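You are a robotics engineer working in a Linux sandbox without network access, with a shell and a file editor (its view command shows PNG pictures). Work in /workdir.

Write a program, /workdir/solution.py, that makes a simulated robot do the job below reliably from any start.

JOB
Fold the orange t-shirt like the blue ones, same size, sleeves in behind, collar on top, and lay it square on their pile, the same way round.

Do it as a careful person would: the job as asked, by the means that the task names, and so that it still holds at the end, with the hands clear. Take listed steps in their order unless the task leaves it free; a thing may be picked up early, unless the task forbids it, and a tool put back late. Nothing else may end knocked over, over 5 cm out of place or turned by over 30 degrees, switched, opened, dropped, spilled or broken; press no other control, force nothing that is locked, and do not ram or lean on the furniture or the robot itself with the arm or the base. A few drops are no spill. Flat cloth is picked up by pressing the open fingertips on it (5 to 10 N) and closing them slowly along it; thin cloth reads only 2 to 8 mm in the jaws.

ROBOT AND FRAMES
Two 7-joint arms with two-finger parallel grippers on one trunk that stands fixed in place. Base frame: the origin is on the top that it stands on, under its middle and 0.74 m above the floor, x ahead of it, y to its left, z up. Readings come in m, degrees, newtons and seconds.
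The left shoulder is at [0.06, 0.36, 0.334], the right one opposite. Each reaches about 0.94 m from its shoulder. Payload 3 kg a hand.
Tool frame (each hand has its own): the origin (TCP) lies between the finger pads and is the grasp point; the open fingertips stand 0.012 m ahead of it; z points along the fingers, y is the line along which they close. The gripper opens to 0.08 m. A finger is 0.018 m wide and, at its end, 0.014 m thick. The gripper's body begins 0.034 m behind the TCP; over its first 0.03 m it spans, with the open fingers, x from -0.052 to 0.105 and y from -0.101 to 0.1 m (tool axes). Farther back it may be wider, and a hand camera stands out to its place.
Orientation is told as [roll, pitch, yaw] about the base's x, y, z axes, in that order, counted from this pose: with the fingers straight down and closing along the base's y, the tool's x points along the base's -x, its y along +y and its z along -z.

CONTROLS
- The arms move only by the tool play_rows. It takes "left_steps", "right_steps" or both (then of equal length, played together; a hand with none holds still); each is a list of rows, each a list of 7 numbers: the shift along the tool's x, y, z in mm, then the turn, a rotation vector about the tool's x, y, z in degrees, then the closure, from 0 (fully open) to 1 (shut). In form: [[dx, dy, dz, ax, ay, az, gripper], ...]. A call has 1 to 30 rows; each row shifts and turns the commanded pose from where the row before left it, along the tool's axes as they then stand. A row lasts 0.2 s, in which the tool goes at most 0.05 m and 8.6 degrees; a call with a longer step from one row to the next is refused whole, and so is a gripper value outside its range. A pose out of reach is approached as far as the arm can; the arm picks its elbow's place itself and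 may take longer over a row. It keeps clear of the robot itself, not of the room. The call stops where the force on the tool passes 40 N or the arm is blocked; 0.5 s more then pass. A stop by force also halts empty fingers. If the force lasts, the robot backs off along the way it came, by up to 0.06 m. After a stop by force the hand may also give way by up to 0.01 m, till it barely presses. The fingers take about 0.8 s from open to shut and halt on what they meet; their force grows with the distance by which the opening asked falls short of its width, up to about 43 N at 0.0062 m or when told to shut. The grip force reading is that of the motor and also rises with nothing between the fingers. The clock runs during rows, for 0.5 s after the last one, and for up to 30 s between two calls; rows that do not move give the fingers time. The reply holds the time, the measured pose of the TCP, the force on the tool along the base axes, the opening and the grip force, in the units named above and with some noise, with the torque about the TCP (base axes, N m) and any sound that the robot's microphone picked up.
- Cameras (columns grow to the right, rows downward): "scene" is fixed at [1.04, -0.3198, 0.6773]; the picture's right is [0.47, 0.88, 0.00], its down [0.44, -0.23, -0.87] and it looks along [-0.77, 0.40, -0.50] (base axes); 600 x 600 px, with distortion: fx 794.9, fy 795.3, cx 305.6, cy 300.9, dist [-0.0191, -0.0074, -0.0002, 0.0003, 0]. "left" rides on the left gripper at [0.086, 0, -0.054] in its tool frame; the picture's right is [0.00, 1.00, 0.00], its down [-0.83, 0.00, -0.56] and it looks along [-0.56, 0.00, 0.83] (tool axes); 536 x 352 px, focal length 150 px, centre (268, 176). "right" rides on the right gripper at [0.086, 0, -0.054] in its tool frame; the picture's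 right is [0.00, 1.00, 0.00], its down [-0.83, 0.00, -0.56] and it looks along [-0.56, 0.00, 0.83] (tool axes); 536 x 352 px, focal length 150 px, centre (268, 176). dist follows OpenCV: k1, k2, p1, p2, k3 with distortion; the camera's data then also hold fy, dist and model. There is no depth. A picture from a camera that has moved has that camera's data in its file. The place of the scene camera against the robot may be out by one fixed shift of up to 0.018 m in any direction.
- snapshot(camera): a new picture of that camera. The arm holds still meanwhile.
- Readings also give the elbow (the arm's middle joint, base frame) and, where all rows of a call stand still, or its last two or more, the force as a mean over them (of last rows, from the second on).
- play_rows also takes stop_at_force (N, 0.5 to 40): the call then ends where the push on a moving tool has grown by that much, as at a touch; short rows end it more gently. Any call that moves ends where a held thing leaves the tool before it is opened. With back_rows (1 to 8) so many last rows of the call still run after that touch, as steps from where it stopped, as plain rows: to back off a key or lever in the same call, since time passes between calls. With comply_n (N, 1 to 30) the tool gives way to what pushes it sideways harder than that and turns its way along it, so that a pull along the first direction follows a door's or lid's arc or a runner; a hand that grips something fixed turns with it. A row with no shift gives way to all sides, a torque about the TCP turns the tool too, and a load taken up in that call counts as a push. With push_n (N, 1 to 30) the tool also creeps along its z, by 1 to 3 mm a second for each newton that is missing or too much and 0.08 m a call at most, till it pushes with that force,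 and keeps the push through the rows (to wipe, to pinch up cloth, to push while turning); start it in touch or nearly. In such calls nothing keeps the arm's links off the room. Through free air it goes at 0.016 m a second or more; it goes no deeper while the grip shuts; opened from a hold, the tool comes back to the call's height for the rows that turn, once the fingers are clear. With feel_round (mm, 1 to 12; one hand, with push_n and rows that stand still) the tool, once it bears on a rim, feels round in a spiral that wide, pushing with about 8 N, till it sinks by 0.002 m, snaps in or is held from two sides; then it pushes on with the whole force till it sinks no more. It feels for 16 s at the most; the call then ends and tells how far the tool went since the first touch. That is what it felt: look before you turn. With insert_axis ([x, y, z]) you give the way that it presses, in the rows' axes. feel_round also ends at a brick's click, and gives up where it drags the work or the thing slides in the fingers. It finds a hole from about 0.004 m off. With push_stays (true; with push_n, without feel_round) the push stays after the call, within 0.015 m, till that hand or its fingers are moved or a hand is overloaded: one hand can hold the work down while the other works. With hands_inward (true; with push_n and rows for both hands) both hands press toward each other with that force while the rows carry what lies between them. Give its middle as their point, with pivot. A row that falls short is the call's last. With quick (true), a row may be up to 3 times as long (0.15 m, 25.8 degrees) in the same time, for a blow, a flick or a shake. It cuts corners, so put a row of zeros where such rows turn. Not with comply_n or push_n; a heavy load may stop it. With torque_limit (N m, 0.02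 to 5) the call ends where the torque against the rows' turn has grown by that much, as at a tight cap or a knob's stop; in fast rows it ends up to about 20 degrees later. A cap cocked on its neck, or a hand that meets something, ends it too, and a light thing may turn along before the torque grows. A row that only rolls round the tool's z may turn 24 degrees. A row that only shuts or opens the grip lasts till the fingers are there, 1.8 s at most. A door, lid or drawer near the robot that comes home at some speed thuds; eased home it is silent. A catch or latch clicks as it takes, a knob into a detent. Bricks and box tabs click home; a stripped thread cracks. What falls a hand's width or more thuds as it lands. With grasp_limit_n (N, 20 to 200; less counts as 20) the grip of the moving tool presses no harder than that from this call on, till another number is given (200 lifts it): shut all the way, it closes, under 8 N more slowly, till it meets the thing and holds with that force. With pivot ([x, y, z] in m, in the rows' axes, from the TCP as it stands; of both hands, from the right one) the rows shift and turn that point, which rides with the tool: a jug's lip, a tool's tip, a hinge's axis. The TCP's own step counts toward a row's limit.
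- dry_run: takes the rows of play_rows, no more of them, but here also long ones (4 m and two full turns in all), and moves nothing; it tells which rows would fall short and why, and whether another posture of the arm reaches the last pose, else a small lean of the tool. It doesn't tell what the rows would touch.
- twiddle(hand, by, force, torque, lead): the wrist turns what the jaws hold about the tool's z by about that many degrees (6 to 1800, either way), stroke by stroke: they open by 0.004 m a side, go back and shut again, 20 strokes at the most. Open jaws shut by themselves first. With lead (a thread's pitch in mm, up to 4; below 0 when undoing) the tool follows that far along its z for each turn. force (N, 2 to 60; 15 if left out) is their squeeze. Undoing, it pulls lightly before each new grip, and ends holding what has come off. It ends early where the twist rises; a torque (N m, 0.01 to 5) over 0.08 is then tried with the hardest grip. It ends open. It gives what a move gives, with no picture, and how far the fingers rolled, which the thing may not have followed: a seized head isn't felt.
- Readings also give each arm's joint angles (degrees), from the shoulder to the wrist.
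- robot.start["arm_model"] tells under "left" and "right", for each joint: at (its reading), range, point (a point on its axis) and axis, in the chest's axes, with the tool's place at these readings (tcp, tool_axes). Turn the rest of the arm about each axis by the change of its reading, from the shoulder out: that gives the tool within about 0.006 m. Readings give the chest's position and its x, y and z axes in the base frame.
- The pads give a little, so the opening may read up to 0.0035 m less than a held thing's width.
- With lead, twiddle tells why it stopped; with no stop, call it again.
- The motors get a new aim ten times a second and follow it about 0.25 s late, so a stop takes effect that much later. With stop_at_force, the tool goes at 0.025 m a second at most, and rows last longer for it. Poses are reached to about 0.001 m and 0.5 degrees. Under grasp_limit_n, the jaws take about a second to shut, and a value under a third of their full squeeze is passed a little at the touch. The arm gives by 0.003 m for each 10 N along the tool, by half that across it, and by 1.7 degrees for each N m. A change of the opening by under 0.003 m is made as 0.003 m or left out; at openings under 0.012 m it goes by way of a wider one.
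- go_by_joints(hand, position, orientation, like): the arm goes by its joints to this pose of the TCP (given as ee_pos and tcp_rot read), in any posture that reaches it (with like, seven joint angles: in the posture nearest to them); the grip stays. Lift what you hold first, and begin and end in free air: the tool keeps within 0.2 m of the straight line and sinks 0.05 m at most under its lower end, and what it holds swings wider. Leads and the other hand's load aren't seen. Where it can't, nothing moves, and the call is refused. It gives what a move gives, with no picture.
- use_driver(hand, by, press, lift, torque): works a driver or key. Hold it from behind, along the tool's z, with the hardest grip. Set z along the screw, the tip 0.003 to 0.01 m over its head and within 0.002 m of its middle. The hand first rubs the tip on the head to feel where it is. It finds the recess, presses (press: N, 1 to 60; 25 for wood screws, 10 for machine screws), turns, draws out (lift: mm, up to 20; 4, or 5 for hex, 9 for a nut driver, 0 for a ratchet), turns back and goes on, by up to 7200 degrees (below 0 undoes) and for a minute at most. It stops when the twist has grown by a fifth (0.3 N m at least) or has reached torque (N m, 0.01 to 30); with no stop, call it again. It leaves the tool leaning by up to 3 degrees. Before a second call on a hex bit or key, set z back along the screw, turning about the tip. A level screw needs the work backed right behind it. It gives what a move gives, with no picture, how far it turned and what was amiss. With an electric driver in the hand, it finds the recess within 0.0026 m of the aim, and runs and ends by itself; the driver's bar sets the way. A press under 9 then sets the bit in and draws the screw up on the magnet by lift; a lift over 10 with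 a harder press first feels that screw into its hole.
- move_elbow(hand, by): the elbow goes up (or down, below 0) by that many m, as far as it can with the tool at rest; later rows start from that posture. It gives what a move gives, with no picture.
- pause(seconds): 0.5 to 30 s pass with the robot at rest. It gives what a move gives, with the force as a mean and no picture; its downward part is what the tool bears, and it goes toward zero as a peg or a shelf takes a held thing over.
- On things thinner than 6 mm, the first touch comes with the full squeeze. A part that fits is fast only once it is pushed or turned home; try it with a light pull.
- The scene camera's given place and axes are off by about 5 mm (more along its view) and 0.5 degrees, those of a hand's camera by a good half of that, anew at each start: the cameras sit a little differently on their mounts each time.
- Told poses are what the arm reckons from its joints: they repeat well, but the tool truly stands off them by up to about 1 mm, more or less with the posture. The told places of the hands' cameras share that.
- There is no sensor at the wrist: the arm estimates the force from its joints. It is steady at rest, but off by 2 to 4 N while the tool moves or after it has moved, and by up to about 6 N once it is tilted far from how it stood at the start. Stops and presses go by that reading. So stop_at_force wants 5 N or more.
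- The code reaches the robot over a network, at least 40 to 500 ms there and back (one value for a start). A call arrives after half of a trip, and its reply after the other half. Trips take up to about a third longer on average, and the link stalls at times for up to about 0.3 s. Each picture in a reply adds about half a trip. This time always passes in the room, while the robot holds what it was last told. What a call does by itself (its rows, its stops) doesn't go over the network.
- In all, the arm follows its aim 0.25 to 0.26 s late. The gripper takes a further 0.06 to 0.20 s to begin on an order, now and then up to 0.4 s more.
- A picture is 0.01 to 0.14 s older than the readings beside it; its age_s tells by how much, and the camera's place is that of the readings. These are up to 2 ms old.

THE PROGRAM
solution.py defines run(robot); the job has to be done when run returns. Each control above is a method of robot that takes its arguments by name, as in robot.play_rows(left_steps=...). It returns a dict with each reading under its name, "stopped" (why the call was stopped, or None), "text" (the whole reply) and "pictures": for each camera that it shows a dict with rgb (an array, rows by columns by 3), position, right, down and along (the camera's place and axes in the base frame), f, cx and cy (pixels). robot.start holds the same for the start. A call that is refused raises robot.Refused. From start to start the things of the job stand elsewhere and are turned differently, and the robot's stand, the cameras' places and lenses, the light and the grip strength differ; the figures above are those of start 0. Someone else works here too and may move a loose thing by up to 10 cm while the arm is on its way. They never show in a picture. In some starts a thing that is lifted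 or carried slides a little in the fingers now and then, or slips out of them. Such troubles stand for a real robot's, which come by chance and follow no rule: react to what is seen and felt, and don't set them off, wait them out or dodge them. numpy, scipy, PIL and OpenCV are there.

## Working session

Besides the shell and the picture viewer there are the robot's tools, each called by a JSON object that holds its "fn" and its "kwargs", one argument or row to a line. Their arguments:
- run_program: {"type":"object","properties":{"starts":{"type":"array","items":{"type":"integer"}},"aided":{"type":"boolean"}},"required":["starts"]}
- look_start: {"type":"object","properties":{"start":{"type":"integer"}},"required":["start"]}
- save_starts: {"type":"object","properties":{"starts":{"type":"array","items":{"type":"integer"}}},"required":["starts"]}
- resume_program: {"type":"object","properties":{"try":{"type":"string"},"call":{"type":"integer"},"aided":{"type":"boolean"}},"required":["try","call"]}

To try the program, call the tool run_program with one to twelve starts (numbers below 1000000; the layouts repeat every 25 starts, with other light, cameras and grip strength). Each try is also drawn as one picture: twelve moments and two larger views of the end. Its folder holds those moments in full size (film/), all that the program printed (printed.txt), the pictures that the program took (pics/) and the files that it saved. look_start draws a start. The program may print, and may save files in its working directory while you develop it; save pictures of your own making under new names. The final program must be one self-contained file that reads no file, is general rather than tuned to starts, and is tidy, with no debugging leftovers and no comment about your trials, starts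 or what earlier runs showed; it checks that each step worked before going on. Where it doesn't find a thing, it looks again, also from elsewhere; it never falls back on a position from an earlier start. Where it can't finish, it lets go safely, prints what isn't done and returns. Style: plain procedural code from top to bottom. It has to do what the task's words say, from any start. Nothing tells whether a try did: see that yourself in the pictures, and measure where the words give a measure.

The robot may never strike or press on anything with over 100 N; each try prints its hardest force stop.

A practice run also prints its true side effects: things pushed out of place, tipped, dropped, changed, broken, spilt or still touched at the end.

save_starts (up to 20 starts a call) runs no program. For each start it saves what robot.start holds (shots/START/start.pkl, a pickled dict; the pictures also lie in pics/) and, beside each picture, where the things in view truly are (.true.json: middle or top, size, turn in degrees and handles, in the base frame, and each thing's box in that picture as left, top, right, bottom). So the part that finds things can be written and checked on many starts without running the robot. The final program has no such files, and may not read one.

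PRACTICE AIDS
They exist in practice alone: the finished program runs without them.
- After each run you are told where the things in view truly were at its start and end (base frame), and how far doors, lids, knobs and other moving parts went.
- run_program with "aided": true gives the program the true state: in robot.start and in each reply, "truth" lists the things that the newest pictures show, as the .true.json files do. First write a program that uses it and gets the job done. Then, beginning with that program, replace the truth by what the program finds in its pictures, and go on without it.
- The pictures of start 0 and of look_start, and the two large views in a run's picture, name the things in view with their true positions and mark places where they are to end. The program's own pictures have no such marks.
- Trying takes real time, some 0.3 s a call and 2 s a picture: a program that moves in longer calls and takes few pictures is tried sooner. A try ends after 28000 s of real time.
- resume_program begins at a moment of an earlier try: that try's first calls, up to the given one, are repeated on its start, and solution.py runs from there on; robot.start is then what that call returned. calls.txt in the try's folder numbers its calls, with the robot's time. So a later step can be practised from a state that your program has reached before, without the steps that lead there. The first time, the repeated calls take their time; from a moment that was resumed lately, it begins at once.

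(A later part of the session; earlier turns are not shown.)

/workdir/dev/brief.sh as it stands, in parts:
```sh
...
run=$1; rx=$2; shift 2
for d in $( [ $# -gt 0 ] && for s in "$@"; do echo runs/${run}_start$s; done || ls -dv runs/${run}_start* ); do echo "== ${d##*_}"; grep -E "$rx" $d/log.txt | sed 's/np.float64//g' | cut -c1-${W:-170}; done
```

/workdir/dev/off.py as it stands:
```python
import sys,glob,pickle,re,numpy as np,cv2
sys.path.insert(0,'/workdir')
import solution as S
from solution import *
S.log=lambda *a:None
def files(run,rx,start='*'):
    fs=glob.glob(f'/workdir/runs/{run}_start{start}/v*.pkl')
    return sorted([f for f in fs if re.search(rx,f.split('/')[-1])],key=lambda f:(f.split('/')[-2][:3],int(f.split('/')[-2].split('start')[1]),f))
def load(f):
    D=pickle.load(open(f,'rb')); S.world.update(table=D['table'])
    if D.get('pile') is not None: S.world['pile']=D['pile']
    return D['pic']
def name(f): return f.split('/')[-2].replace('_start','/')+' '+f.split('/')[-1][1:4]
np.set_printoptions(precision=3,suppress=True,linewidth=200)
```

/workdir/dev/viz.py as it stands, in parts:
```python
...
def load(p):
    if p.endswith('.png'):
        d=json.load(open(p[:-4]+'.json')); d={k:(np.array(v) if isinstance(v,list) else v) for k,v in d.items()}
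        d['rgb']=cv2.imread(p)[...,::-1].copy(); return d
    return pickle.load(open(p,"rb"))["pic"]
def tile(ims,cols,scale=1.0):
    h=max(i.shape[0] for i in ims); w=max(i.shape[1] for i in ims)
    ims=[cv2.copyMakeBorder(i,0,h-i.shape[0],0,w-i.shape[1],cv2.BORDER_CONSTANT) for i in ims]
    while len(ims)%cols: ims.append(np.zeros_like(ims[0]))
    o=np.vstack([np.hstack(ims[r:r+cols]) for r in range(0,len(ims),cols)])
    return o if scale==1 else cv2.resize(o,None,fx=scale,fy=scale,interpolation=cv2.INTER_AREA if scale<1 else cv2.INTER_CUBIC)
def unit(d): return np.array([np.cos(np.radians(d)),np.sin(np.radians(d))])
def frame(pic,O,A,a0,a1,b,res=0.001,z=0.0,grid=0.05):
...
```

View /workdir/my/a.png

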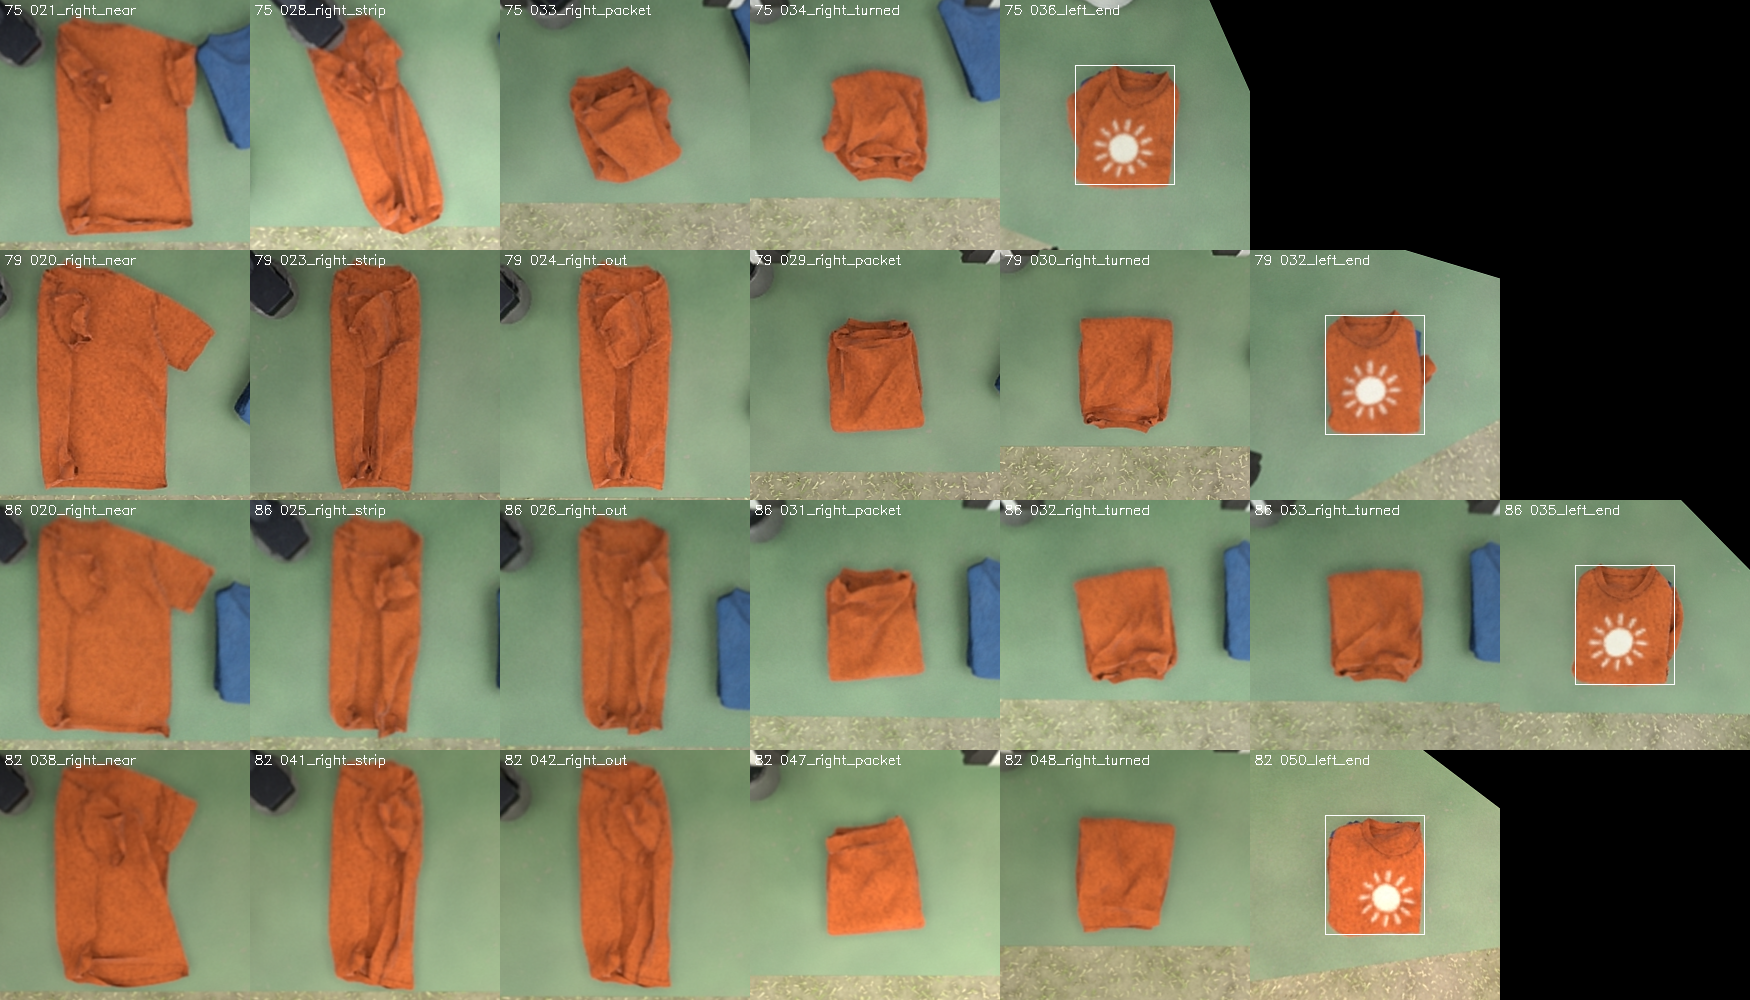

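```bash
cd /workdir; ALL=1 RES=0.0026 python3 dev/rs.py 065 6 76 75 82; cp my/a.png my/b.png; python3 - <<'E'
import sys; sys.path.insert(0,'/workdir/dev')
from viz import *
ims=[]
for s in (79,86,75):
    f=sorted(glob.glob(f'/workdir/runs/065_start{s}/v*_end.pkl'))[0]; n=int(f.split('/v')[-1][:3])
    for g in [f]+glob.glob(f'/workdir/runs/065_start{s}/v%03d_*'%(n+1)):
        D=pickle.load(open(g,'rb')); fr=D['pile']['frame']
        ims.append(frame(D['pic'],fr[:2],fr[2],-0.15,0.15,0.15,0.0006,0.05,0))
cv2.imwrite('/workdir/my/a.png',tile([ims[k] for k in (0,2,4,1,3,5)],3))
E
grep -nE 'ELBOW|ABORT|elb 0\.5[5-9]|elb 0\.6|leant' runs/065_start76/log.txt | sed 's/np.float64//g' | cut -c1-330 | head -40; awk '/^shake/{exit} 1' runs/065_start82/log.txt | tail -22 | sed 's/np.float64//g' | cut -c1-260
```

```text
150:ELBOW [-0.033, 0.3989, 0.6449] [41.2, -30.6, 22.9, 160.2, 13.5, 58.4, 4.7]
168:ELBOW [-0.0261, 0.4311, 0.6409] [29.8, -34.1, -13.3, 126.8, -5.4, 102.2, -115.5]
170:ELBOW [-0.06, 0.409, 0.634] [15.4, -37.7, -10.6, 131.0, -3.9, 107.9, -127.2]
172:ELBOW [-0.1092, 0.3761, 0.6128] [1.3, -45.7, -8.2, 137.5, -2.8, 105.0, -138.8]
174:ELBOW [-0.133, 0.3769, 0.597] [0.5, -50.7, -10.7, 140.8, -3.6, 101.9, -140.9]
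176:ELBOW [-0.1008, 0.3769, 0.6181] [1.7, -44.1, -8.7, 141.1, -3.9, 102.2, -138.8]
178:ELBOW [-0.088, 0.3779, 0.6251] [2.8, -41.6, -7.6, 144.0, -3.1, 97.2, -136.8]
196:ABORT
225:ELBOW [-0.0651, 0.3871, 0.6349] [9.0, -37.6, -4.7, 132.6, 7.7, 117.2, -127.3]
227:ELBOW [-0.106, 0.3501, 0.615] [-5.8, -45.2, -5.0, 138.9, 14.1, 115.5, -140.4]
229:ELBOW [-0.1071, 0.35, 0.614] [-5.8, -45.4, -4.5, 139.0, 5.2, 118.8, -141.7]
287:ELBOW [-0.0479, 0.392, 0.64] [35.0, -32.5, 25.7, 161.0, 15.7, 58.8, -6.9]
305:ELBOW [-0.0459, 0.4078, 0.6389] [20.0, -35.4, -6.3, 128.7, -2.5, 99.9, -119.6]
307:ELBOW [-0.0641, 0.4179, 0.6299] [17.8, -38.9, -12.4, 131.6, -4.5, 107.9, -125.9]
309:ELBOW [-0.0869, 0.383, 0.625] [4.5, -41.6, -7.9, 134.8, -2.8, 108.0, -135.3]
311:ELBOW [-0.1121, 0.3849, 0.6109] [3.6, -46.4, -9.8, 138.0, -3.8, 105.3, -137.0]
313:ELBOW [-0.127, 0.3338, 0.5999] [-9.7, -49.9, -4.2, 141.1, -0.4, 102.3, -146.7]
352:ELBOW [-0.0639, 0.4958, 0.6041] [-143.5, 47.0, 154.1, 136.1, 4.0, 114.8, -111.0]
353:move t 484.4 ('l', [0.2625, 0.3288, 0.459], [-135.0, 31.0, 17.0], [-2.9, 0.2, -0.6], 0.0036) ('r', [0.1208, 0.179, 0.4632], [45.0, 0.0, -3.0], [3.1, 0.3, 0.6], 0.0027) elb 0.60/0.44 j [-142, 53, 150, -110] [-10, -38, 72, 12] ap 0.177 []
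354:ELBOW [-0.0971, 0.4499, 0.6061] [-158.9, 47.1, 160.7, 138.4, 8.7, 114.1, -121.7]
355:move t 487.0 ('l', [0.2562, 0.3388, 0.4576], [-135.0, 28.0, 23.0], [-0.7, -1.2, -1.2], 0.0036) ('r', [0.1141, 0.1893, 0.4612], [45.0, 0.0, -4.0], [1.8, 0.1, 0.0], 0.0027) elb 0.58/0.43 j [-157, 52, 156, -122] [-10, -36, 73, 14] ap 0.175 []
356:ELBOW [-0.115, 0.4549, 0.5931] [-160.4, 50.8, 157.8, 140.9, 10.1, 112.7, -123.8]
357:ABORT for elbow
358:ELBOW [-0.115, 0.4549, 0.5931] [-160.4, 50.8, 157.8, 140.9, 10.1, 112.7, -123.8]
359:move t 494.0 ('l', [0.2526, 0.3495, 0.4368], [-135.0, 29.0, 20.0], [-0.6, -1.4, -1.1], 0.0036) ('r', [0.1108, 0.1991, 0.4421], [45.0, 1.0, -9.0], [2.3, 0.2, 0.3], 0.0027) elb 0.57/0.43 j [-162, 51, 157, -125] [-8, -35, 74, 14] ap 0.175 ['the left forearm leant on something, up to 99 N', 'stopped in row 1 (left hand): the arm
360:ABORT
361:ELBOW [-0.119, 0.453, 0.5911] [-161.6, 51.4, 157.3, 143.7, 7.4, 111.5, -124.8]
362:move t 497.0 ('l', [0.2524, 0.3493, 0.4364], [-134.0, 28.0, 22.0], [0.0, -0.9, -0.7], 0.08) elb 0.57/0.43 j [-162, 51, 157, -125] [-8, -35, 74, 14] ap 0.176 []
363:ELBOW [-0.119, 0.453, 0.5911] [-161.6, 51.4, 157.4, 143.7, 7.3, 111.5, -124.8]
364:move t 499.3 ('l', [0.2946, 0.3609, 0.4265], [-130.0, 26.0, 20.0], [-1.2, 0.2, -0.8], 0.08) elb 0.56/0.41 j [-153, 47, 151, -119] [-8, -35, 74, 14] ap 0.174 []
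365:ELBOW [-0.088, 0.4649, 0.6061] [-156.6, 46.3, 153.2, 140.7, 3.5, 106.0, -121.6]
367:ELBOW [-0.0579, 0.433, 0.6301] [-161.9, 37.9, 156.3, 137.4, 3.6, 101.0, -124.0]
369:ELBOW [-0.0239, 0.4239, 0.6431] [-161.6, 31.3, 155.3, 133.9, 2.7, 96.2, -122.9]
406:ABORT
520:ELBOW [-0.1048, 0.383, 0.6149] [3.0, -45.0, -9.9, 137.7, -6.0, 94.9, -138.9]
522:ELBOW [-0.1401, 0.332, 0.591] [-10.1, -52.7, -5.1, 144.5, -4.9, 88.0, -148.2]
524:ELBOW [-0.1221, 0.338, 0.604] [-8.9, -48.7, -4.6, 145.9, -3.3, 86.4, -146.4]
562:ELBOW [-0.0902, 0.3862, 0.623] [5.2, -42.2, -8.2, 136.5, 11.6, 116.3, -131.9]
564:ELBOW [-0.1039, 0.3889, 0.615] [4.3, -44.9, -11.8, 138.7, 13.5, 115.2, -134.4]
566:ELBOW [-0.124, 0.3409, 0.603] [-8.3, -49.0, -5.3, 141.1, 13.7, 114.6, -143.3]
move t 48.8 ('l', [0.4238, 0.1489, 0.4992], [-135.0, 0.0, 0.0], [-1.5, -1.4, 0.0], 0.0067) ('r', [0.2331, -0.0415, 0.4992], [45.0, 0.0, 0.0], [0.6, 0.2, 0.0], 0.0042) elb 0.36/0.38 j [8, -26, 18, -112] [36, -37, 18, 5] ap 0.241 []
pull 0.27 2.192
move t 49.6 ('l', [0.4291, 0.1547, 0.4988], [-135.0, 0.0, 0.0], [-2.6, -2.0, 0.7], 0.0067) ('r', [0.2279, -0.0468, 0.499], [45.0, 0.0, 0.0], [1.8, -0.1, 0.9], 0.0042) elb 0.35/0.37 j [7, -26, 17, -113] [36, -38, 18, 5] ap 0.255 []
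pull 0.286 4.031
move t 50.4 ('l', [0.4348, 0.1598, 0.4987], [-135.0, 0.0, 0.0], [-2.5, -2.3, 1.5], 0.0067) ('r', [0.2222, -0.0525, 0.4996], [45.0, 0.0, 0.0], [2.0, 1.2, 0.7], 0.0042) elb 0.35/0.37 j [7, -25, 16, -113] [37, -40, 17, 5] ap 0.269 []
pull 0.302 5.233
move t 51.5 ('l', [0.4407, 0.1662, 0.4995], [-135.0, 0.0, 0.0], [0.1, 2.3, 1.6], 0.0) ('r', [0.216, -0.0583, 0.499], [45.0, 0.0, 0.0], [-0.2, -0.2, 0.2], 0.0042) elb 0.35/0.37 j [7, -25, 16, -114] [37, -41, 17, 5] ap 0.282 ['stopped in row 1 (left hand): the h
ABORT
move t 53.2 ('l', [0.4406, 0.1661, 0.4994], [-135.0, -0.0, -0.0], [0.2, 2.4, 1.6], 0.08) elb 0.35/0.37 j [7, -25, 16, -114] [37, -41, 17, 5] ap 0.281 []
move t 55.4 ('l', [0.5501, 0.2878, 0.4322], [-117.0, -0.0, -0.0], [-2.0, 1.5, 1.0], 0.08) elb 0.27/0.28 j [-1, -12, 9, -110] [37, -41, 17, 5] ap 0.371 []
move t 57.3 ('l', [0.7156, 0.4716, 0.3297], [-90.0, 0.0, 0.0], [1.1, 0.9, -1.0], 0.08) elb 0.15/0.14 j [-10, 21, 0, -100] [37, -41, 17, 5] ap 0.437 []
move t 62.5 ('r', [0.4417, 0.0254, 0.07], [45.0, 0.0, 0.0], [-0.2, -1.5, 1.2], 0.0042) elb 0.14/0.14 j [-10, 21, 0, -100] [30, 26, 14, 10] ap 0.461 []
move t 68.2 ('r', [0.4411, 0.025, 0.0697], [45.0, 0.0, 0.0], [-0.3, -1.3, 1.0], 0.0403) elb 0.14/0.14 j [-10, 21, 0, -100] [30, 26, 14, 10] ap 0.461 []
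move t 69.2 ('r', [0.4407, 0.0249, 0.1196], [45.0, 0.0, 0.0], [0.2, -1.7, -0.6], 0.0403) elb 0.14/0.14 j [-10, 21, 0, -100] [28, 20, 17, 8] ap 0.446 []
move t 72.5 ('r', [0.2772, 0.1324, 0.4201], [135.0, -14.0, 14.0], [1.5, -0.7, -0.4], 0.08) elb 0.14/0.14 j [-10, 21, 0, -100] [39, 1, 34, -59] ap 0.190 []
photo 9 right spread
flat fit [0.34, 0.241, 301.248, 0.92, 0.929] 0.0 74.003
shirt 0.034 None [0.34, 0.241, 301.248] 0.0
choices [0.28, 0.306, 0.158, 0.528, -0.012] [0.278, 0.492, -0.034, 0.378, 0.22] [0.276, 0.528, -0.012, 0.378, 0.22]
move t 75.6 ('r', [0.324, 0.139, 0.1694], [90.0, 0.0, 0.0], [1.1, -0.5, 1.1], 0.0554) elb 0.14/0.14 j [-10, 21, 0, -100] [35, 18, 27, -19] ap 0.287 []
dry every row is in reach
move t 76.7 ('r', [0.3236, 0.1391, 0.1031], [90.0, 0.0, 0.0], [1.7, 0.1, 2.2], 0.0554) elb 0.14/0.14 j [-10, 21, 0, -100] [38, 26, 24, -15] ap 0.307 []
```

View /workdir/my/b.png

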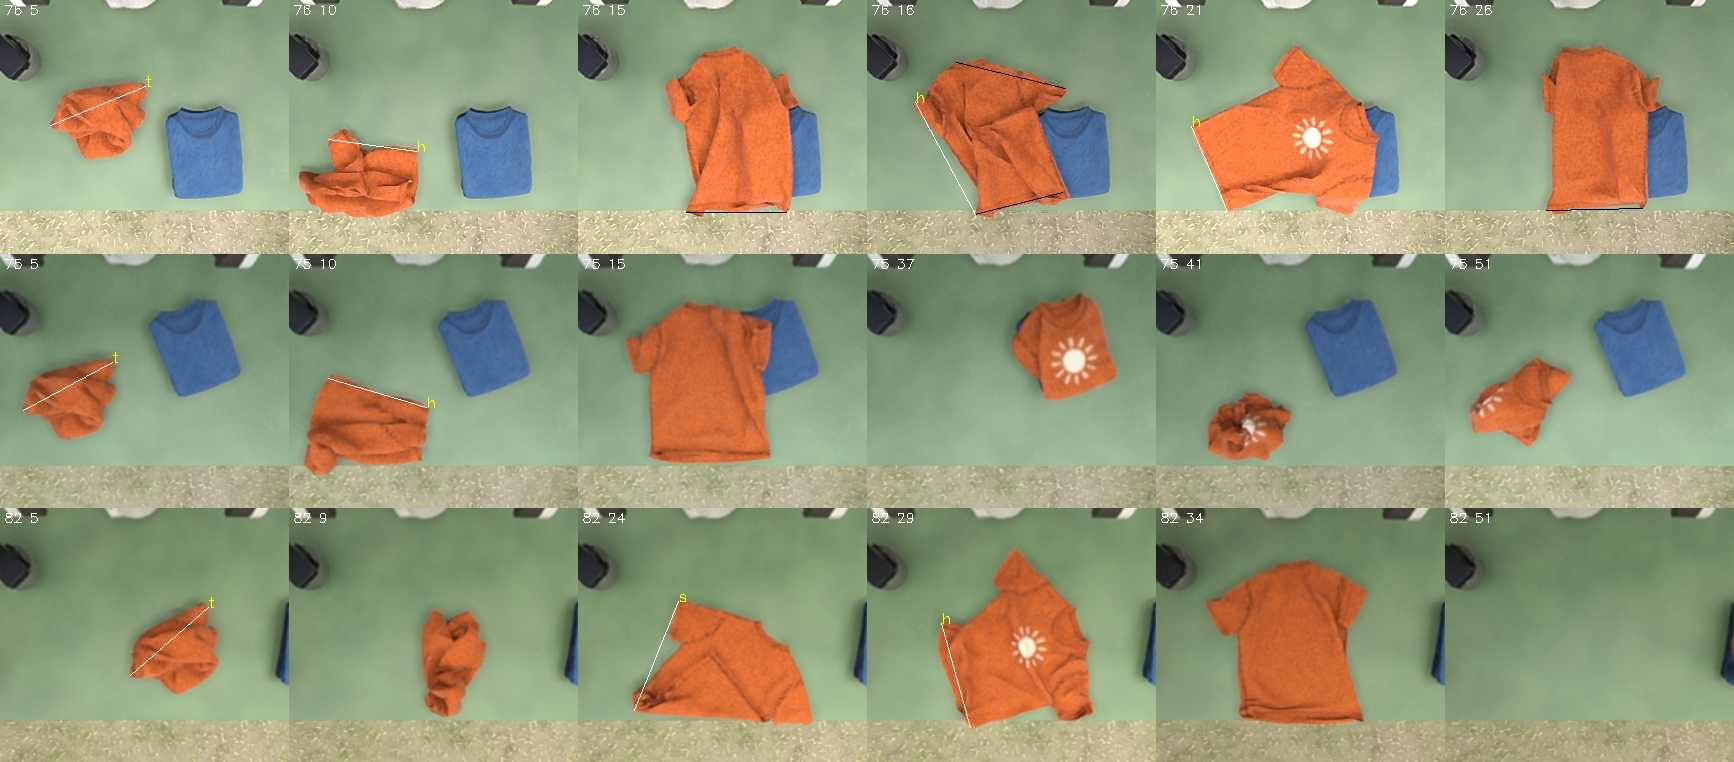

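View /workdir/my/a.png

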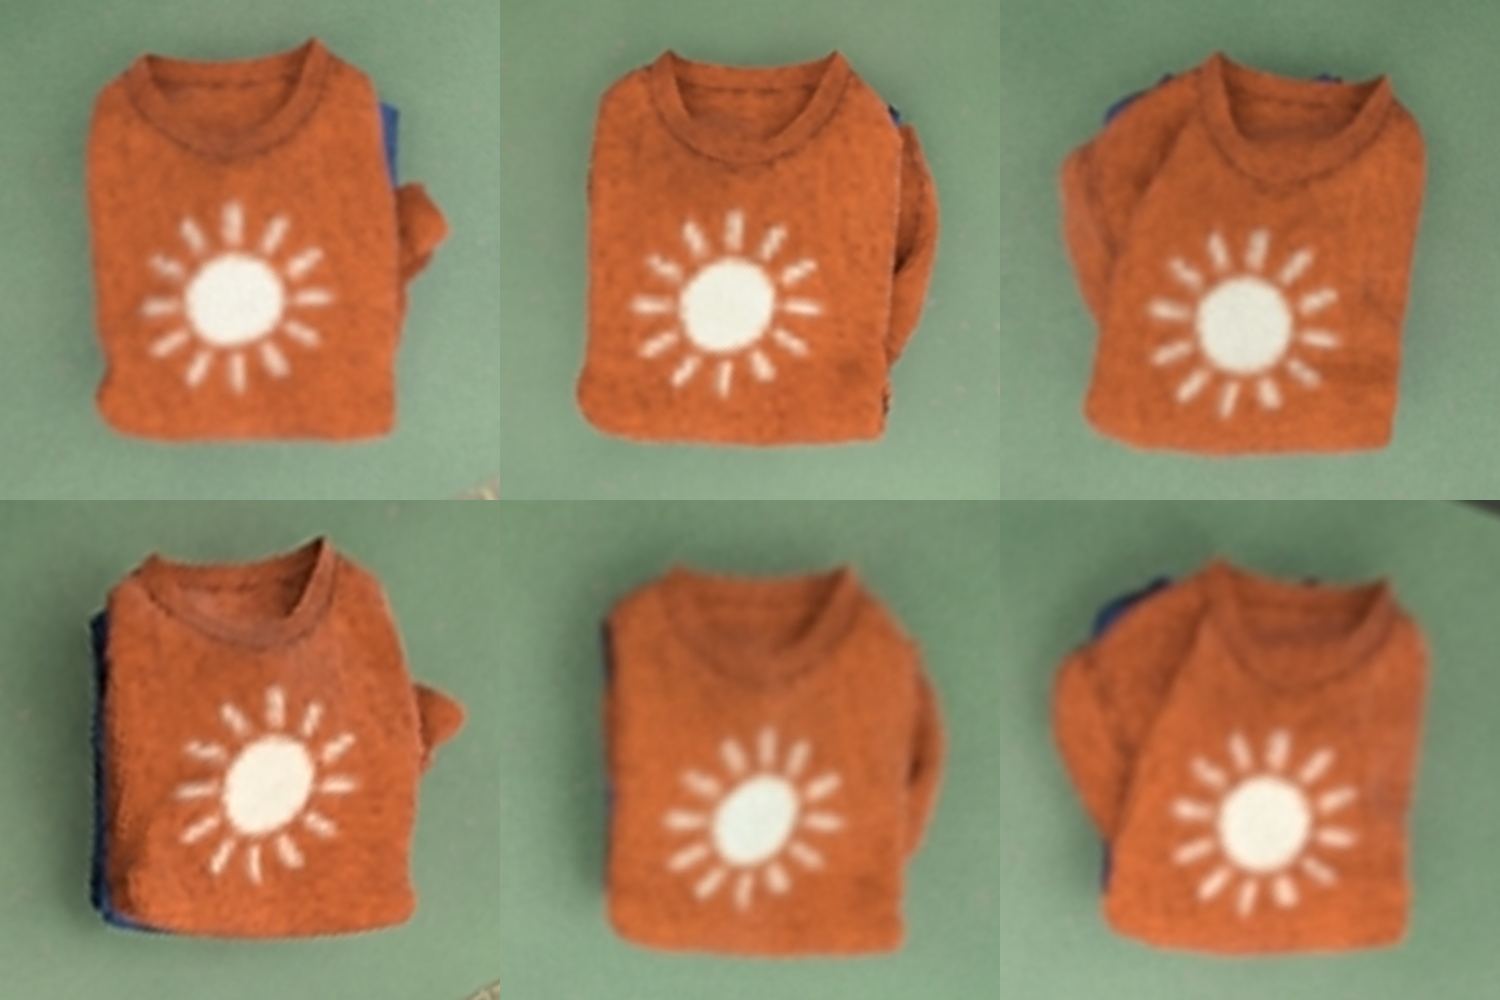

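```bash
cd /workdir; for s in 76 77 83 81; do awk '/^STEP/{exit} /^pull/{printf "%s:%.1f ", $2,$3} /^lane/{print $0} /^spots.*}/{print substr($0,1,230)}' runs/065_start$s/log.txt | head -14; echo; done; CROP=50,600,0,450 SEL=:6 python3 dev/close.py 065 'hang' 290 6 76 77; cp my/a.png my/b.png; python3 - <<'E'
import sys; sys.path.insert(0,'/workdir/dev')
from viz import *
ims=[]
for f in ['076_010','076_015','076_021','076_026','077_010','077_015']:
    s,n=f.split('_'); g=glob.glob(f'/workdir/runs/065_start{int(s)}/v{n}_*')[0]
    ims.append(frame(load(g),0.28*unit(45),135,-0.43,0.08,0.28,0.001,0.005,0))
cv2.imwrite('/workdir/my/a.png',tile(ims,3))
E
```

```text
spots [0.172, -0.06] [0.276, 0.186] tips {'l': [0.274, 0.164, 0.016, -92.917, -1.018, -19.974, 0.312], 'r': [0.19, -0.023, 0.015, 67.083, -3.894, -9.211, 0.312]}
0.216:2.5 0.232:3.4 0.248:4.4 0.264:6.8 lane 0.16 tips 0.256
spots [0.178, -0.106] [0.362, 0.034] hem {'l': [0.333, 0.005, 0.016, -142.734, 15.917, 12.11, 0.312], 'r': [0.184, -0.079, 0.015, 37.266, 7.958, 6.055, 0.312]}
0.216:4.6 0.232:6.7 lane 0.33 hem 0.224
spots [0.444, -0.118] [0.126, -0.022] hem {'l': [0.145, -0.033, 0.014, -16.798, 0.0, 0.0, 0.312], 'r': [0.431, -0.089, 0.014, 163.202, 0.0, 0.0, 0.312]}
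0.303:0.8 0.319:2.1 0.335:4.9 0.351:8.3 lane 0.33 hem 0.343
spots [0.37, -0.178] [0.148, -0.09] hem {'l': [0.168, -0.097, 0.015, -21.623, -9.296, 3.685, 0.312], 'r': [0.351, -0.168, 0.015, 158.377, 9.296, -3.685, 0.312]}
0.216:3.4 0.232:7.9 lane 0.33 hem 0.224
spots [0.444, -0.134] [0.132, -0.006] hem {'l': [0.155, -0.005, 0.014, -22.306, 0.0, 0.0, 0.312], 'r': [0.429, -0.11, 0.014, 157.694, 0.0, 0.0, 0.312]}
0.304:1.8 0.32:4.5 0.336:5.4 0.352:6.0 lane 0.33 hem 0.344
spots [0.374, -0.17] [0.156, -0.098] hem {'l': [0.177, -0.102, 0.015, -18.277, -9.496, 3.136, 0.312], 'r': [0.355, -0.16, 0.015, 161.723, 9.496, -3.136, 0.312]}
0.216:7.1 lane 0.33 hem 0.208
0.23:0.9 0.246:2.6 0.262:1.7 0.278:0.9 0.294:1.1 0.31:-0.3 0.326:2.0 0.342:1.8 0.358:3.0 0.374:1.3 0.39:2.8 0.406:5.1 0.422:10.0 lane 0.337 diagonal 0.414
spots [0.336, -0.182] [0.258, 0.016] side {'l': [0.265, -0.004, 0.014, -68.499, 0.0, 0.0, 0.312], 'r': [0.327, -0.163, 0.015, 111.501, 3.665, -9.304, 0.312]}

spots [0.22, -0.046] [0.31, 0.202] tips {'l': [0.306, 0.181, 0.015, -89.946, 0.009, -10.0, 0.312], 'r': [0.229, -0.027, 0.014, 70.054, 0.0, 0.0, 0.312]}
0.233:0.6 0.249:0.4 0.265:3.1 0.281:4.8 0.297:9.2 lane 0.28 tips 0.289
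spots [0.246, 0.026] [0.45, 0.136] hem {'l': [0.43, 0.128, 0.014, -151.666, 0.0, 0.0, 0.312], 'r': [0.266, 0.033, 0.015, 28.334, -8.802, -4.746, 0.312]}
0.216:1.9 0.232:6.7 lane 0.295 hem 0.224

spots [0.208, -0.138] [0.268, 0.118] tips {'l': [0.273, 0.095, 0.014, -103.191, 0.0, 0.0, 0.312], 'r': [0.216, -0.108, 0.015, 76.809, 2.282, 9.736, 0.312]}
0.222:1.1 0.238:0.7 0.254:1.8 0.27:3.8 0.286:8.4 lane 0.159 tips 0.278
spots [0.158, -0.054] [0.39, 0.044] hem {'l': [0.369, 0.039, 0.014, -157.1, 0.0, 0.0, 0.312], 'r': [0.178, -0.047, 0.014, 22.9, 0.0, 0.0, 0.312]}
0.221:1.7 0.237:2.9 0.253:5.1 0.269:10.1 lane 0.295 hem 0.261

spots [0.254, -0.042] [0.296, 0.22] tips {'l': [0.293, 0.199, 0.016, -79.107, 3.779, -19.64, 0.312], 'r': [0.26, -0.022, 0.015, 80.893, -1.583, -9.874, 0.312]}
0.234:0.7 0.25:2.7 0.266:5.0 0.282:5.2 0.298:10.5 lane 0.25 tips 0.29
spots [0.218, 0.012] [0.452, 0.142] hem {'l': [0.435, 0.129, 0.014, -150.945, 0.0, 0.0, 0.312], 'r': [0.236, 0.023, 0.014, 29.055, 0.0, 0.0, 0.312]}
0.237:3.2 0.253:5.6 0.269:6.5 lane 0.295 hem 0.261
```

View /workdir/my/b.png

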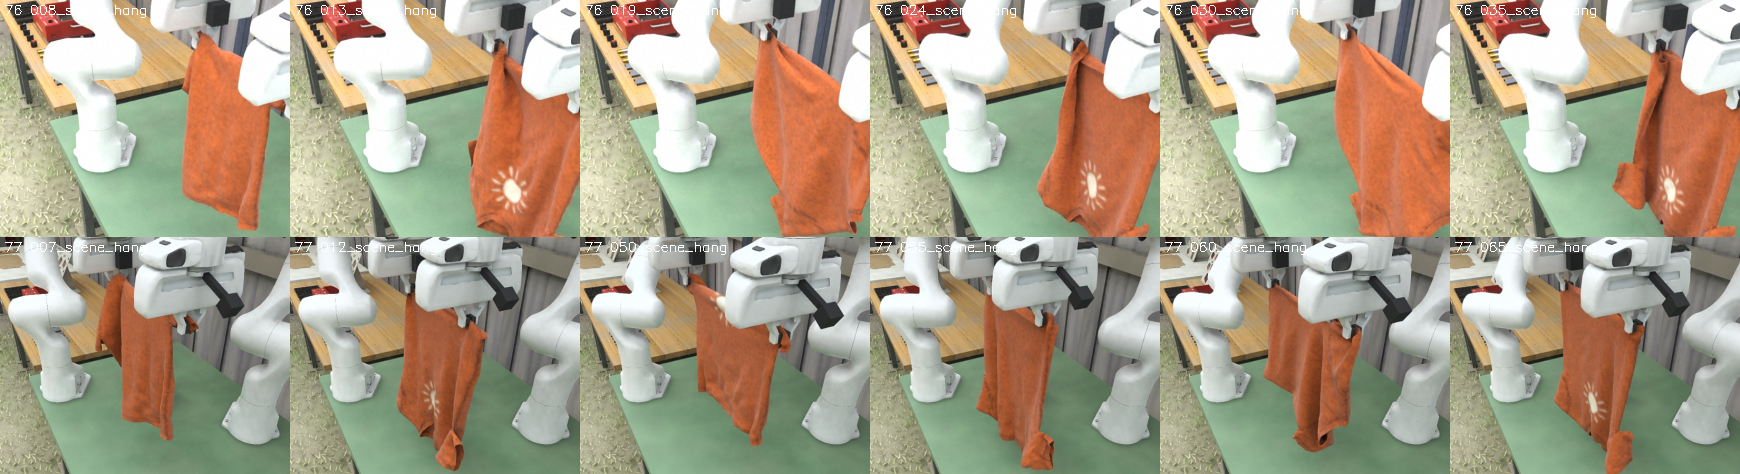

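View /workdir/my/a.png

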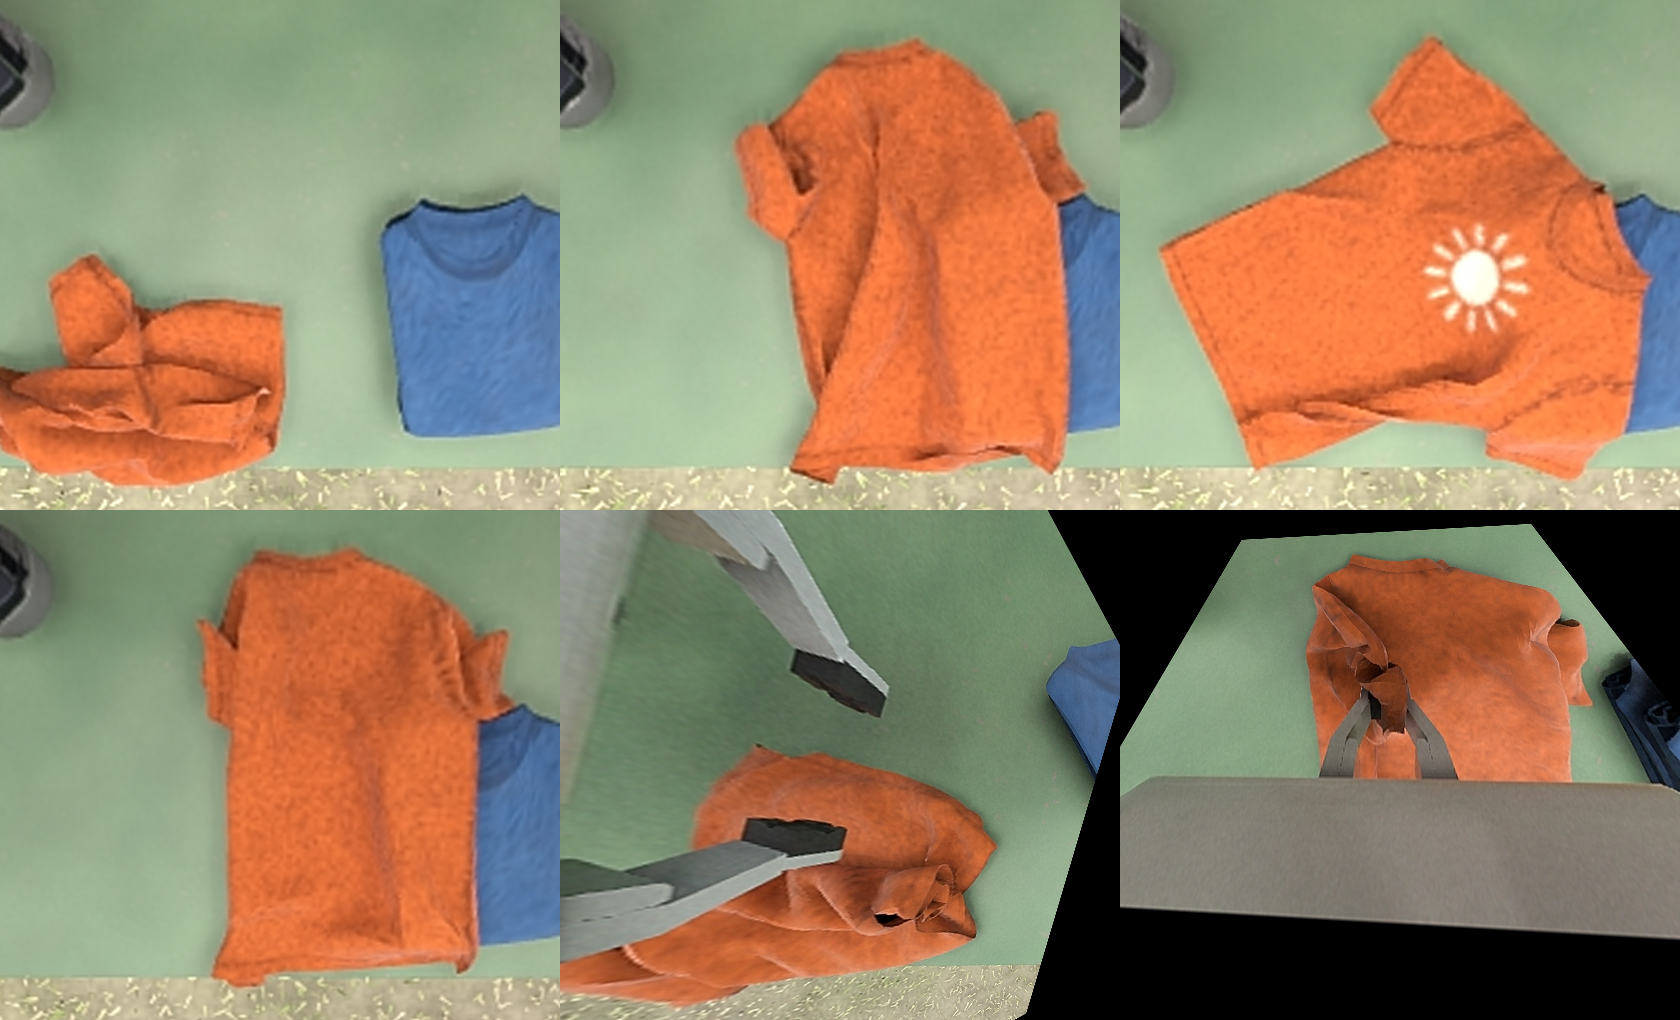

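```bash
cd /workdir; python3 - <<'E'
import sys; sys.path.insert(0,'/workdir/dev')
from viz import *
ims=[]
for r,s in [('057',52),('057',55),('057',66),('057',59),('057',69),('056',25),('056',33),('056',36),('056',47),('056',29),('058',66),('059',55),('060',53),('061',63),('062',52)]:
    f=sorted(glob.glob(f'/workdir/runs/{r}_start{s}/v*_end.pkl'))
    if not f: continue
    D=pickle.load(open(f[0],'rb')); fr=D['pile']['frame']
    im=np.ascontiguousarray(frame(D['pic'],fr[:2],fr[2],-0.15,0.15,0.15,0.001,0.05,0)); cv2.putText(im,f'{r}/{s}',(4,14),0,0.5,(255,255,255),1); ims.append(im)
cv2.imwrite('/workdir/my/a.png',tile(ims,5))
E
head -30 runs/065_start81/calls.txt | cut -c1-150; grep -n -B2 -A6 'dry' runs/065_start76/log.txt | head -30 | cut -c1-250
```

```text
1 0.1 s snapshot
2 3.0 s play_rows
3 7.4 s play_rows
4 7.5 s snapshot
5 11.5 s play_rows
6 13.6 s play_rows
7 13.7 s snapshot
8 16.0 s play_rows
9 19.8 s play_rows
10 19.9 s snapshot
11 22.9 s play_rows
12 26.4 s play_rows
13 26.5 s dry_run
14 27.6 s play_rows
15 27.6 s snapshot
16 27.8 s snapshot
17 29.3 s play_rows
18 30.5 s play_rows
19 31.3 s play_rows
20 32.0 s play_rows
21 34.2 s play_rows
22 35.6 s play_rows
23 36.8 s play_rows
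24 38.1 s play_rows
25 39.8 s play_rows
26 41.2 s play_rows
27 42.2 s play_rows
28 43.0 s play_rows
29 43.8 s play_rows
30 44.6 s play_rows
23-move t 34.1 ('l', [0.3752, 0.2357, 0.2063], [-92.0, 0.0, -13.0], [0.4, -0.2, 0.8], 0.0601) elb 0.33/0.35 j [5, -23, 23, -64] [44, -18, 31, -12] ap 0.282 []
24-move t 36.1 ('l', [0.2736, 0.1643, 0.1692], [-93.0, 1.0, -18.0], [1.2, 0.8, -0.3], 0.0542) elb 0.36/0.35 j [17, -24, 35, -48] [44, -18, 31, -12] ap 0.175 []
25:dry every row is in reach
26-move t 37.8 ('l', [0.2741, 0.164, 0.105], [-93.0, 0.0, -18.0], [0.1, -1.4, 1.1], 0.0542) ('r', [0.1896, -0.0242, 0.105], [67.0, -3.0, -6.0], [1.6, -0.3, 2.0], 0.054) elb 0.24/0.24 j [8, -9, 41, -36] [31, -2, 39, 2] ap 0.175 []
27-spots [0.172, -0.06] [0.276, 0.186] tips {'l': [0.274, 0.164, 0.016, -92.917, -1.018, -19.974, 0.312], 'r': [0.19, -0.023, 0.015, 67.083, -3.894, -9.211, 0.312]}
28-photo 6 left raw_hover
29-still there left 0.811
30-photo 7 right raw_hover
31-still there right 0.932
--
67-move t 93.7 ('r', [0.1846, -0.0799, 0.1693], [37.0, 8.0, 6.0], [2.1, -0.7, 2.7], 0.0565) elb 0.14/0.15 j [-8, 20, -2, -100] [26, -26, 43, 5] ap 0.419 []
68-move t 98.5 ('l', [0.3322, 0.0055, 0.1692], [-143.0, 16.0, 12.0], [-0.6, 1.2, -0.9], 0.0567) elb 0.18/0.17 j [-21, 2, 69, -118] [27, -26, 43, 5] ap 0.182 []
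69:dry every row is in reach
70-move t 100.2 ('l', [0.3326, 0.0053, 0.1053], [-143.0, 16.0, 12.0], [-1.2, -0.1, 0.6], 0.0567) ('r', [0.1842, -0.0797, 0.1046], [37.0, 8.0, 6.0], [1.8, -1.5, 1.9], 0.0565) elb 0.10/0.10 j [-11, 19, 56, -106] [20, -9, 49, 10] ap 0.182 []
71-spots [0.178, -0.106] [0.362, 0.034] hem {'l': [0.333, 0.005, 0.016, -142.734, 15.917, 12.11, 0.312], 'r': [0.184, -0.079, 0.015, 37.266, 7.958, 6.055, 0.312]}
72-photo 11 left raw_hover
73-still there left 0.959
74-photo 12 right raw_hover
75-still there right 0.854
--
108-spots [0.44, -0.112] [0.624, 0.07] hem None
109-move t 155.6 ('r', [0.29, 0.148, 0.1696], [90.0, 0.0, 0.0], [1.1, -1.0, 0.4], 0.0594) elb 0.15/0.15 j [-11, 21, 1, -100] [21, 21, 45, -10] ap 0.259 []
110:dry every row is in reach
111-move t 157.3 ('r', [0.2893, 0.1482, 0.1032], [90.0, 0.0, 0.0], [2.2, -0.4, 1.8], 0.0594) elb 0.15/0.15 j [-11, 21, 1, -100] [27, 29, 38, -4] ap 0.280 []
112-move t 158.8 ('r', [0.2896, 0.1482, 0.0381], [90.0, 0.0, 0.0], [0.6, 0.1, 0.4], 0.0594) elb 0.15/0.15 j [-11, 21, 1, -100] [32, 37, 31, 1] ap 0.302 []
113-move t 160.0 ('r', [0.29, 0.1483, 0.0301], [90.0, 0.0, 0.0], [1.8, -0.4, 2.0], 0.0594) elb 0.15/0.15 j [-11, 21, 1, -100] [33, 38, 30, 1] ap 0.306 []
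114-move t 161.1 ('r', [0.29, 0.1482, 0.0279], [90.0, 0.0, 0.0], [1.2, -0.9, 1.9], 0.0594) elb 0.15/0.15 j [-11, 21, 1, -100] [33, 38, 30, 1] ap 0.307 []
115-move t 162.2 ('r', [0.29, 0.1483, 0.0261], [90.0, 0.0, 0.0], [1.1, -0.8, 1.4], 0.0594) elb 0.15/0.15 j [-11, 21, 1, -100] [34, 39, 29, 2] ap 0.307 []
116-move t 163.2 ('r', [0.2896, 0.1483, 0.0241], [90.0, 0.0, 0.0], [1.4, -1.2, 1.5], 0.0594) elb 0.15/0.15 j [-11, 21, 1, -100] [34, 39, 29, 2] ap 0.308 []
--
```

View /workdir/my/a.png

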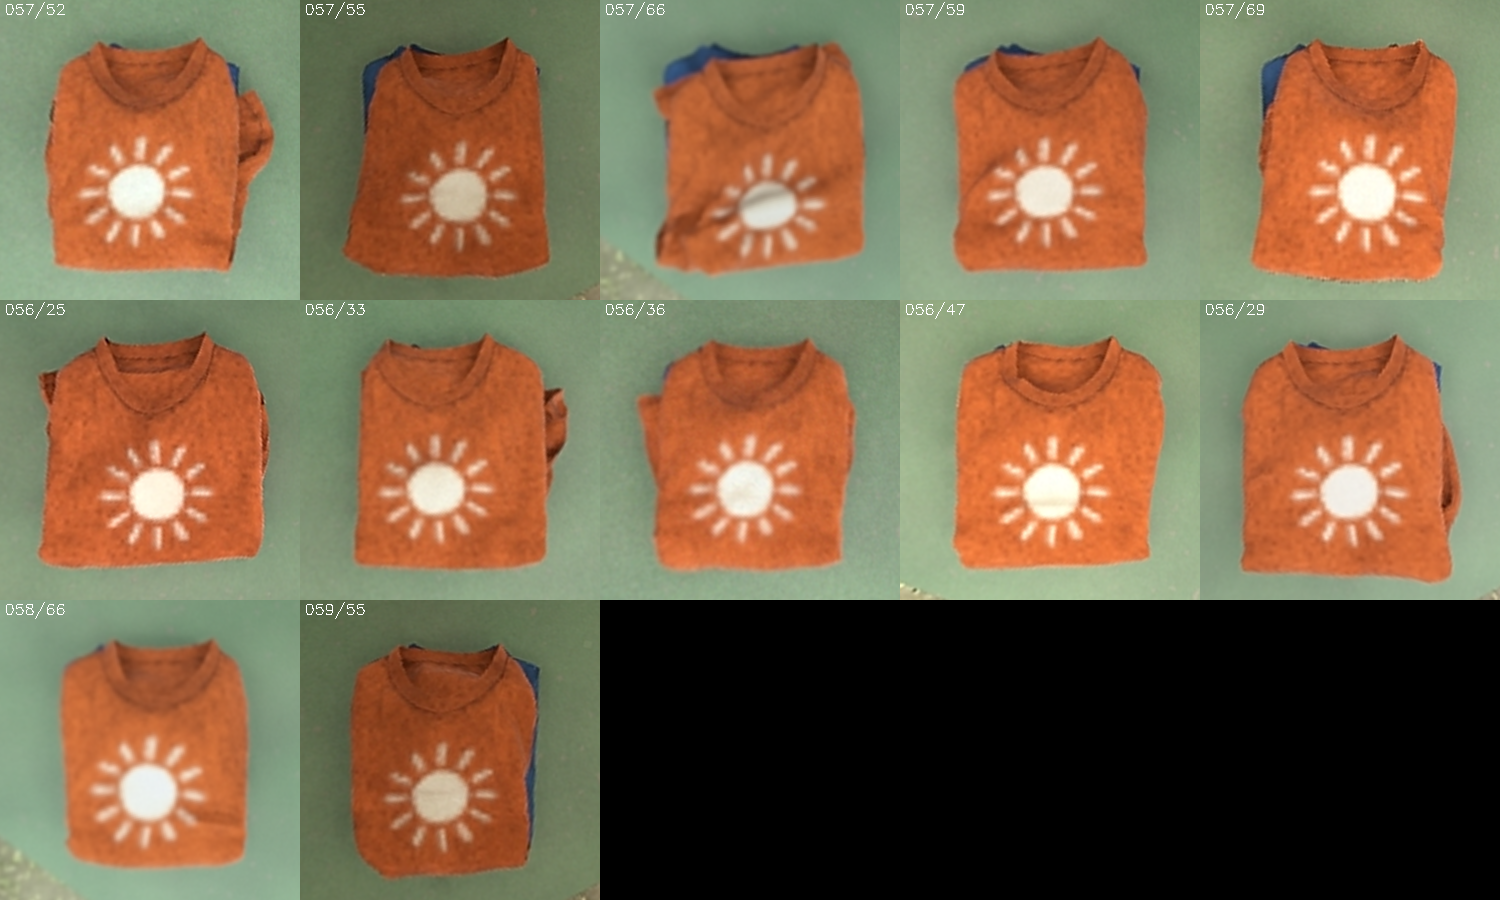

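```bash
cd /workdir; python3 - <<'E'
import sys; sys.path.insert(0,'/workdir/dev')
from viz import *
ims=[]
L=[('057',52),('056',33),('056',29),('065',79),('065',86),('065',80),('065',81),('057',60),('065',77),('065',78)]
for half in (L[:5],L[5:]):
  for tag in ('near','strip'):
    for r,s in half:
        e=sorted(glob.glob(f'/workdir/runs/{r}_start{s}/v*_end.pkl'))[0]
        f=[x for x in sorted(glob.glob(f'/workdir/runs/{r}_start{s}/v*_{tag}.pkl')) if x<e][-1]
        im=frame(load(f),0.18*unit(45),135,-0.19,0.09,0.16,0.00095,0.012,0).astype(np.float32)
        g=im.mean(2); d=g-cv2.GaussianBlur(g,(0,0),8); im=np.clip(im+2.2*cv2.GaussianBlur(d,(0,0),1.2)[...,None],0,255).astype(np.uint8)
        cv2.putText(im,f'{r}/{s} {tag}',(4,14),0,0.5,(255,255,255),1); ims.append(im)
cv2.imwrite('/workdir/my/a.png',tile(ims,5))
E
```

```text
(no output)
```

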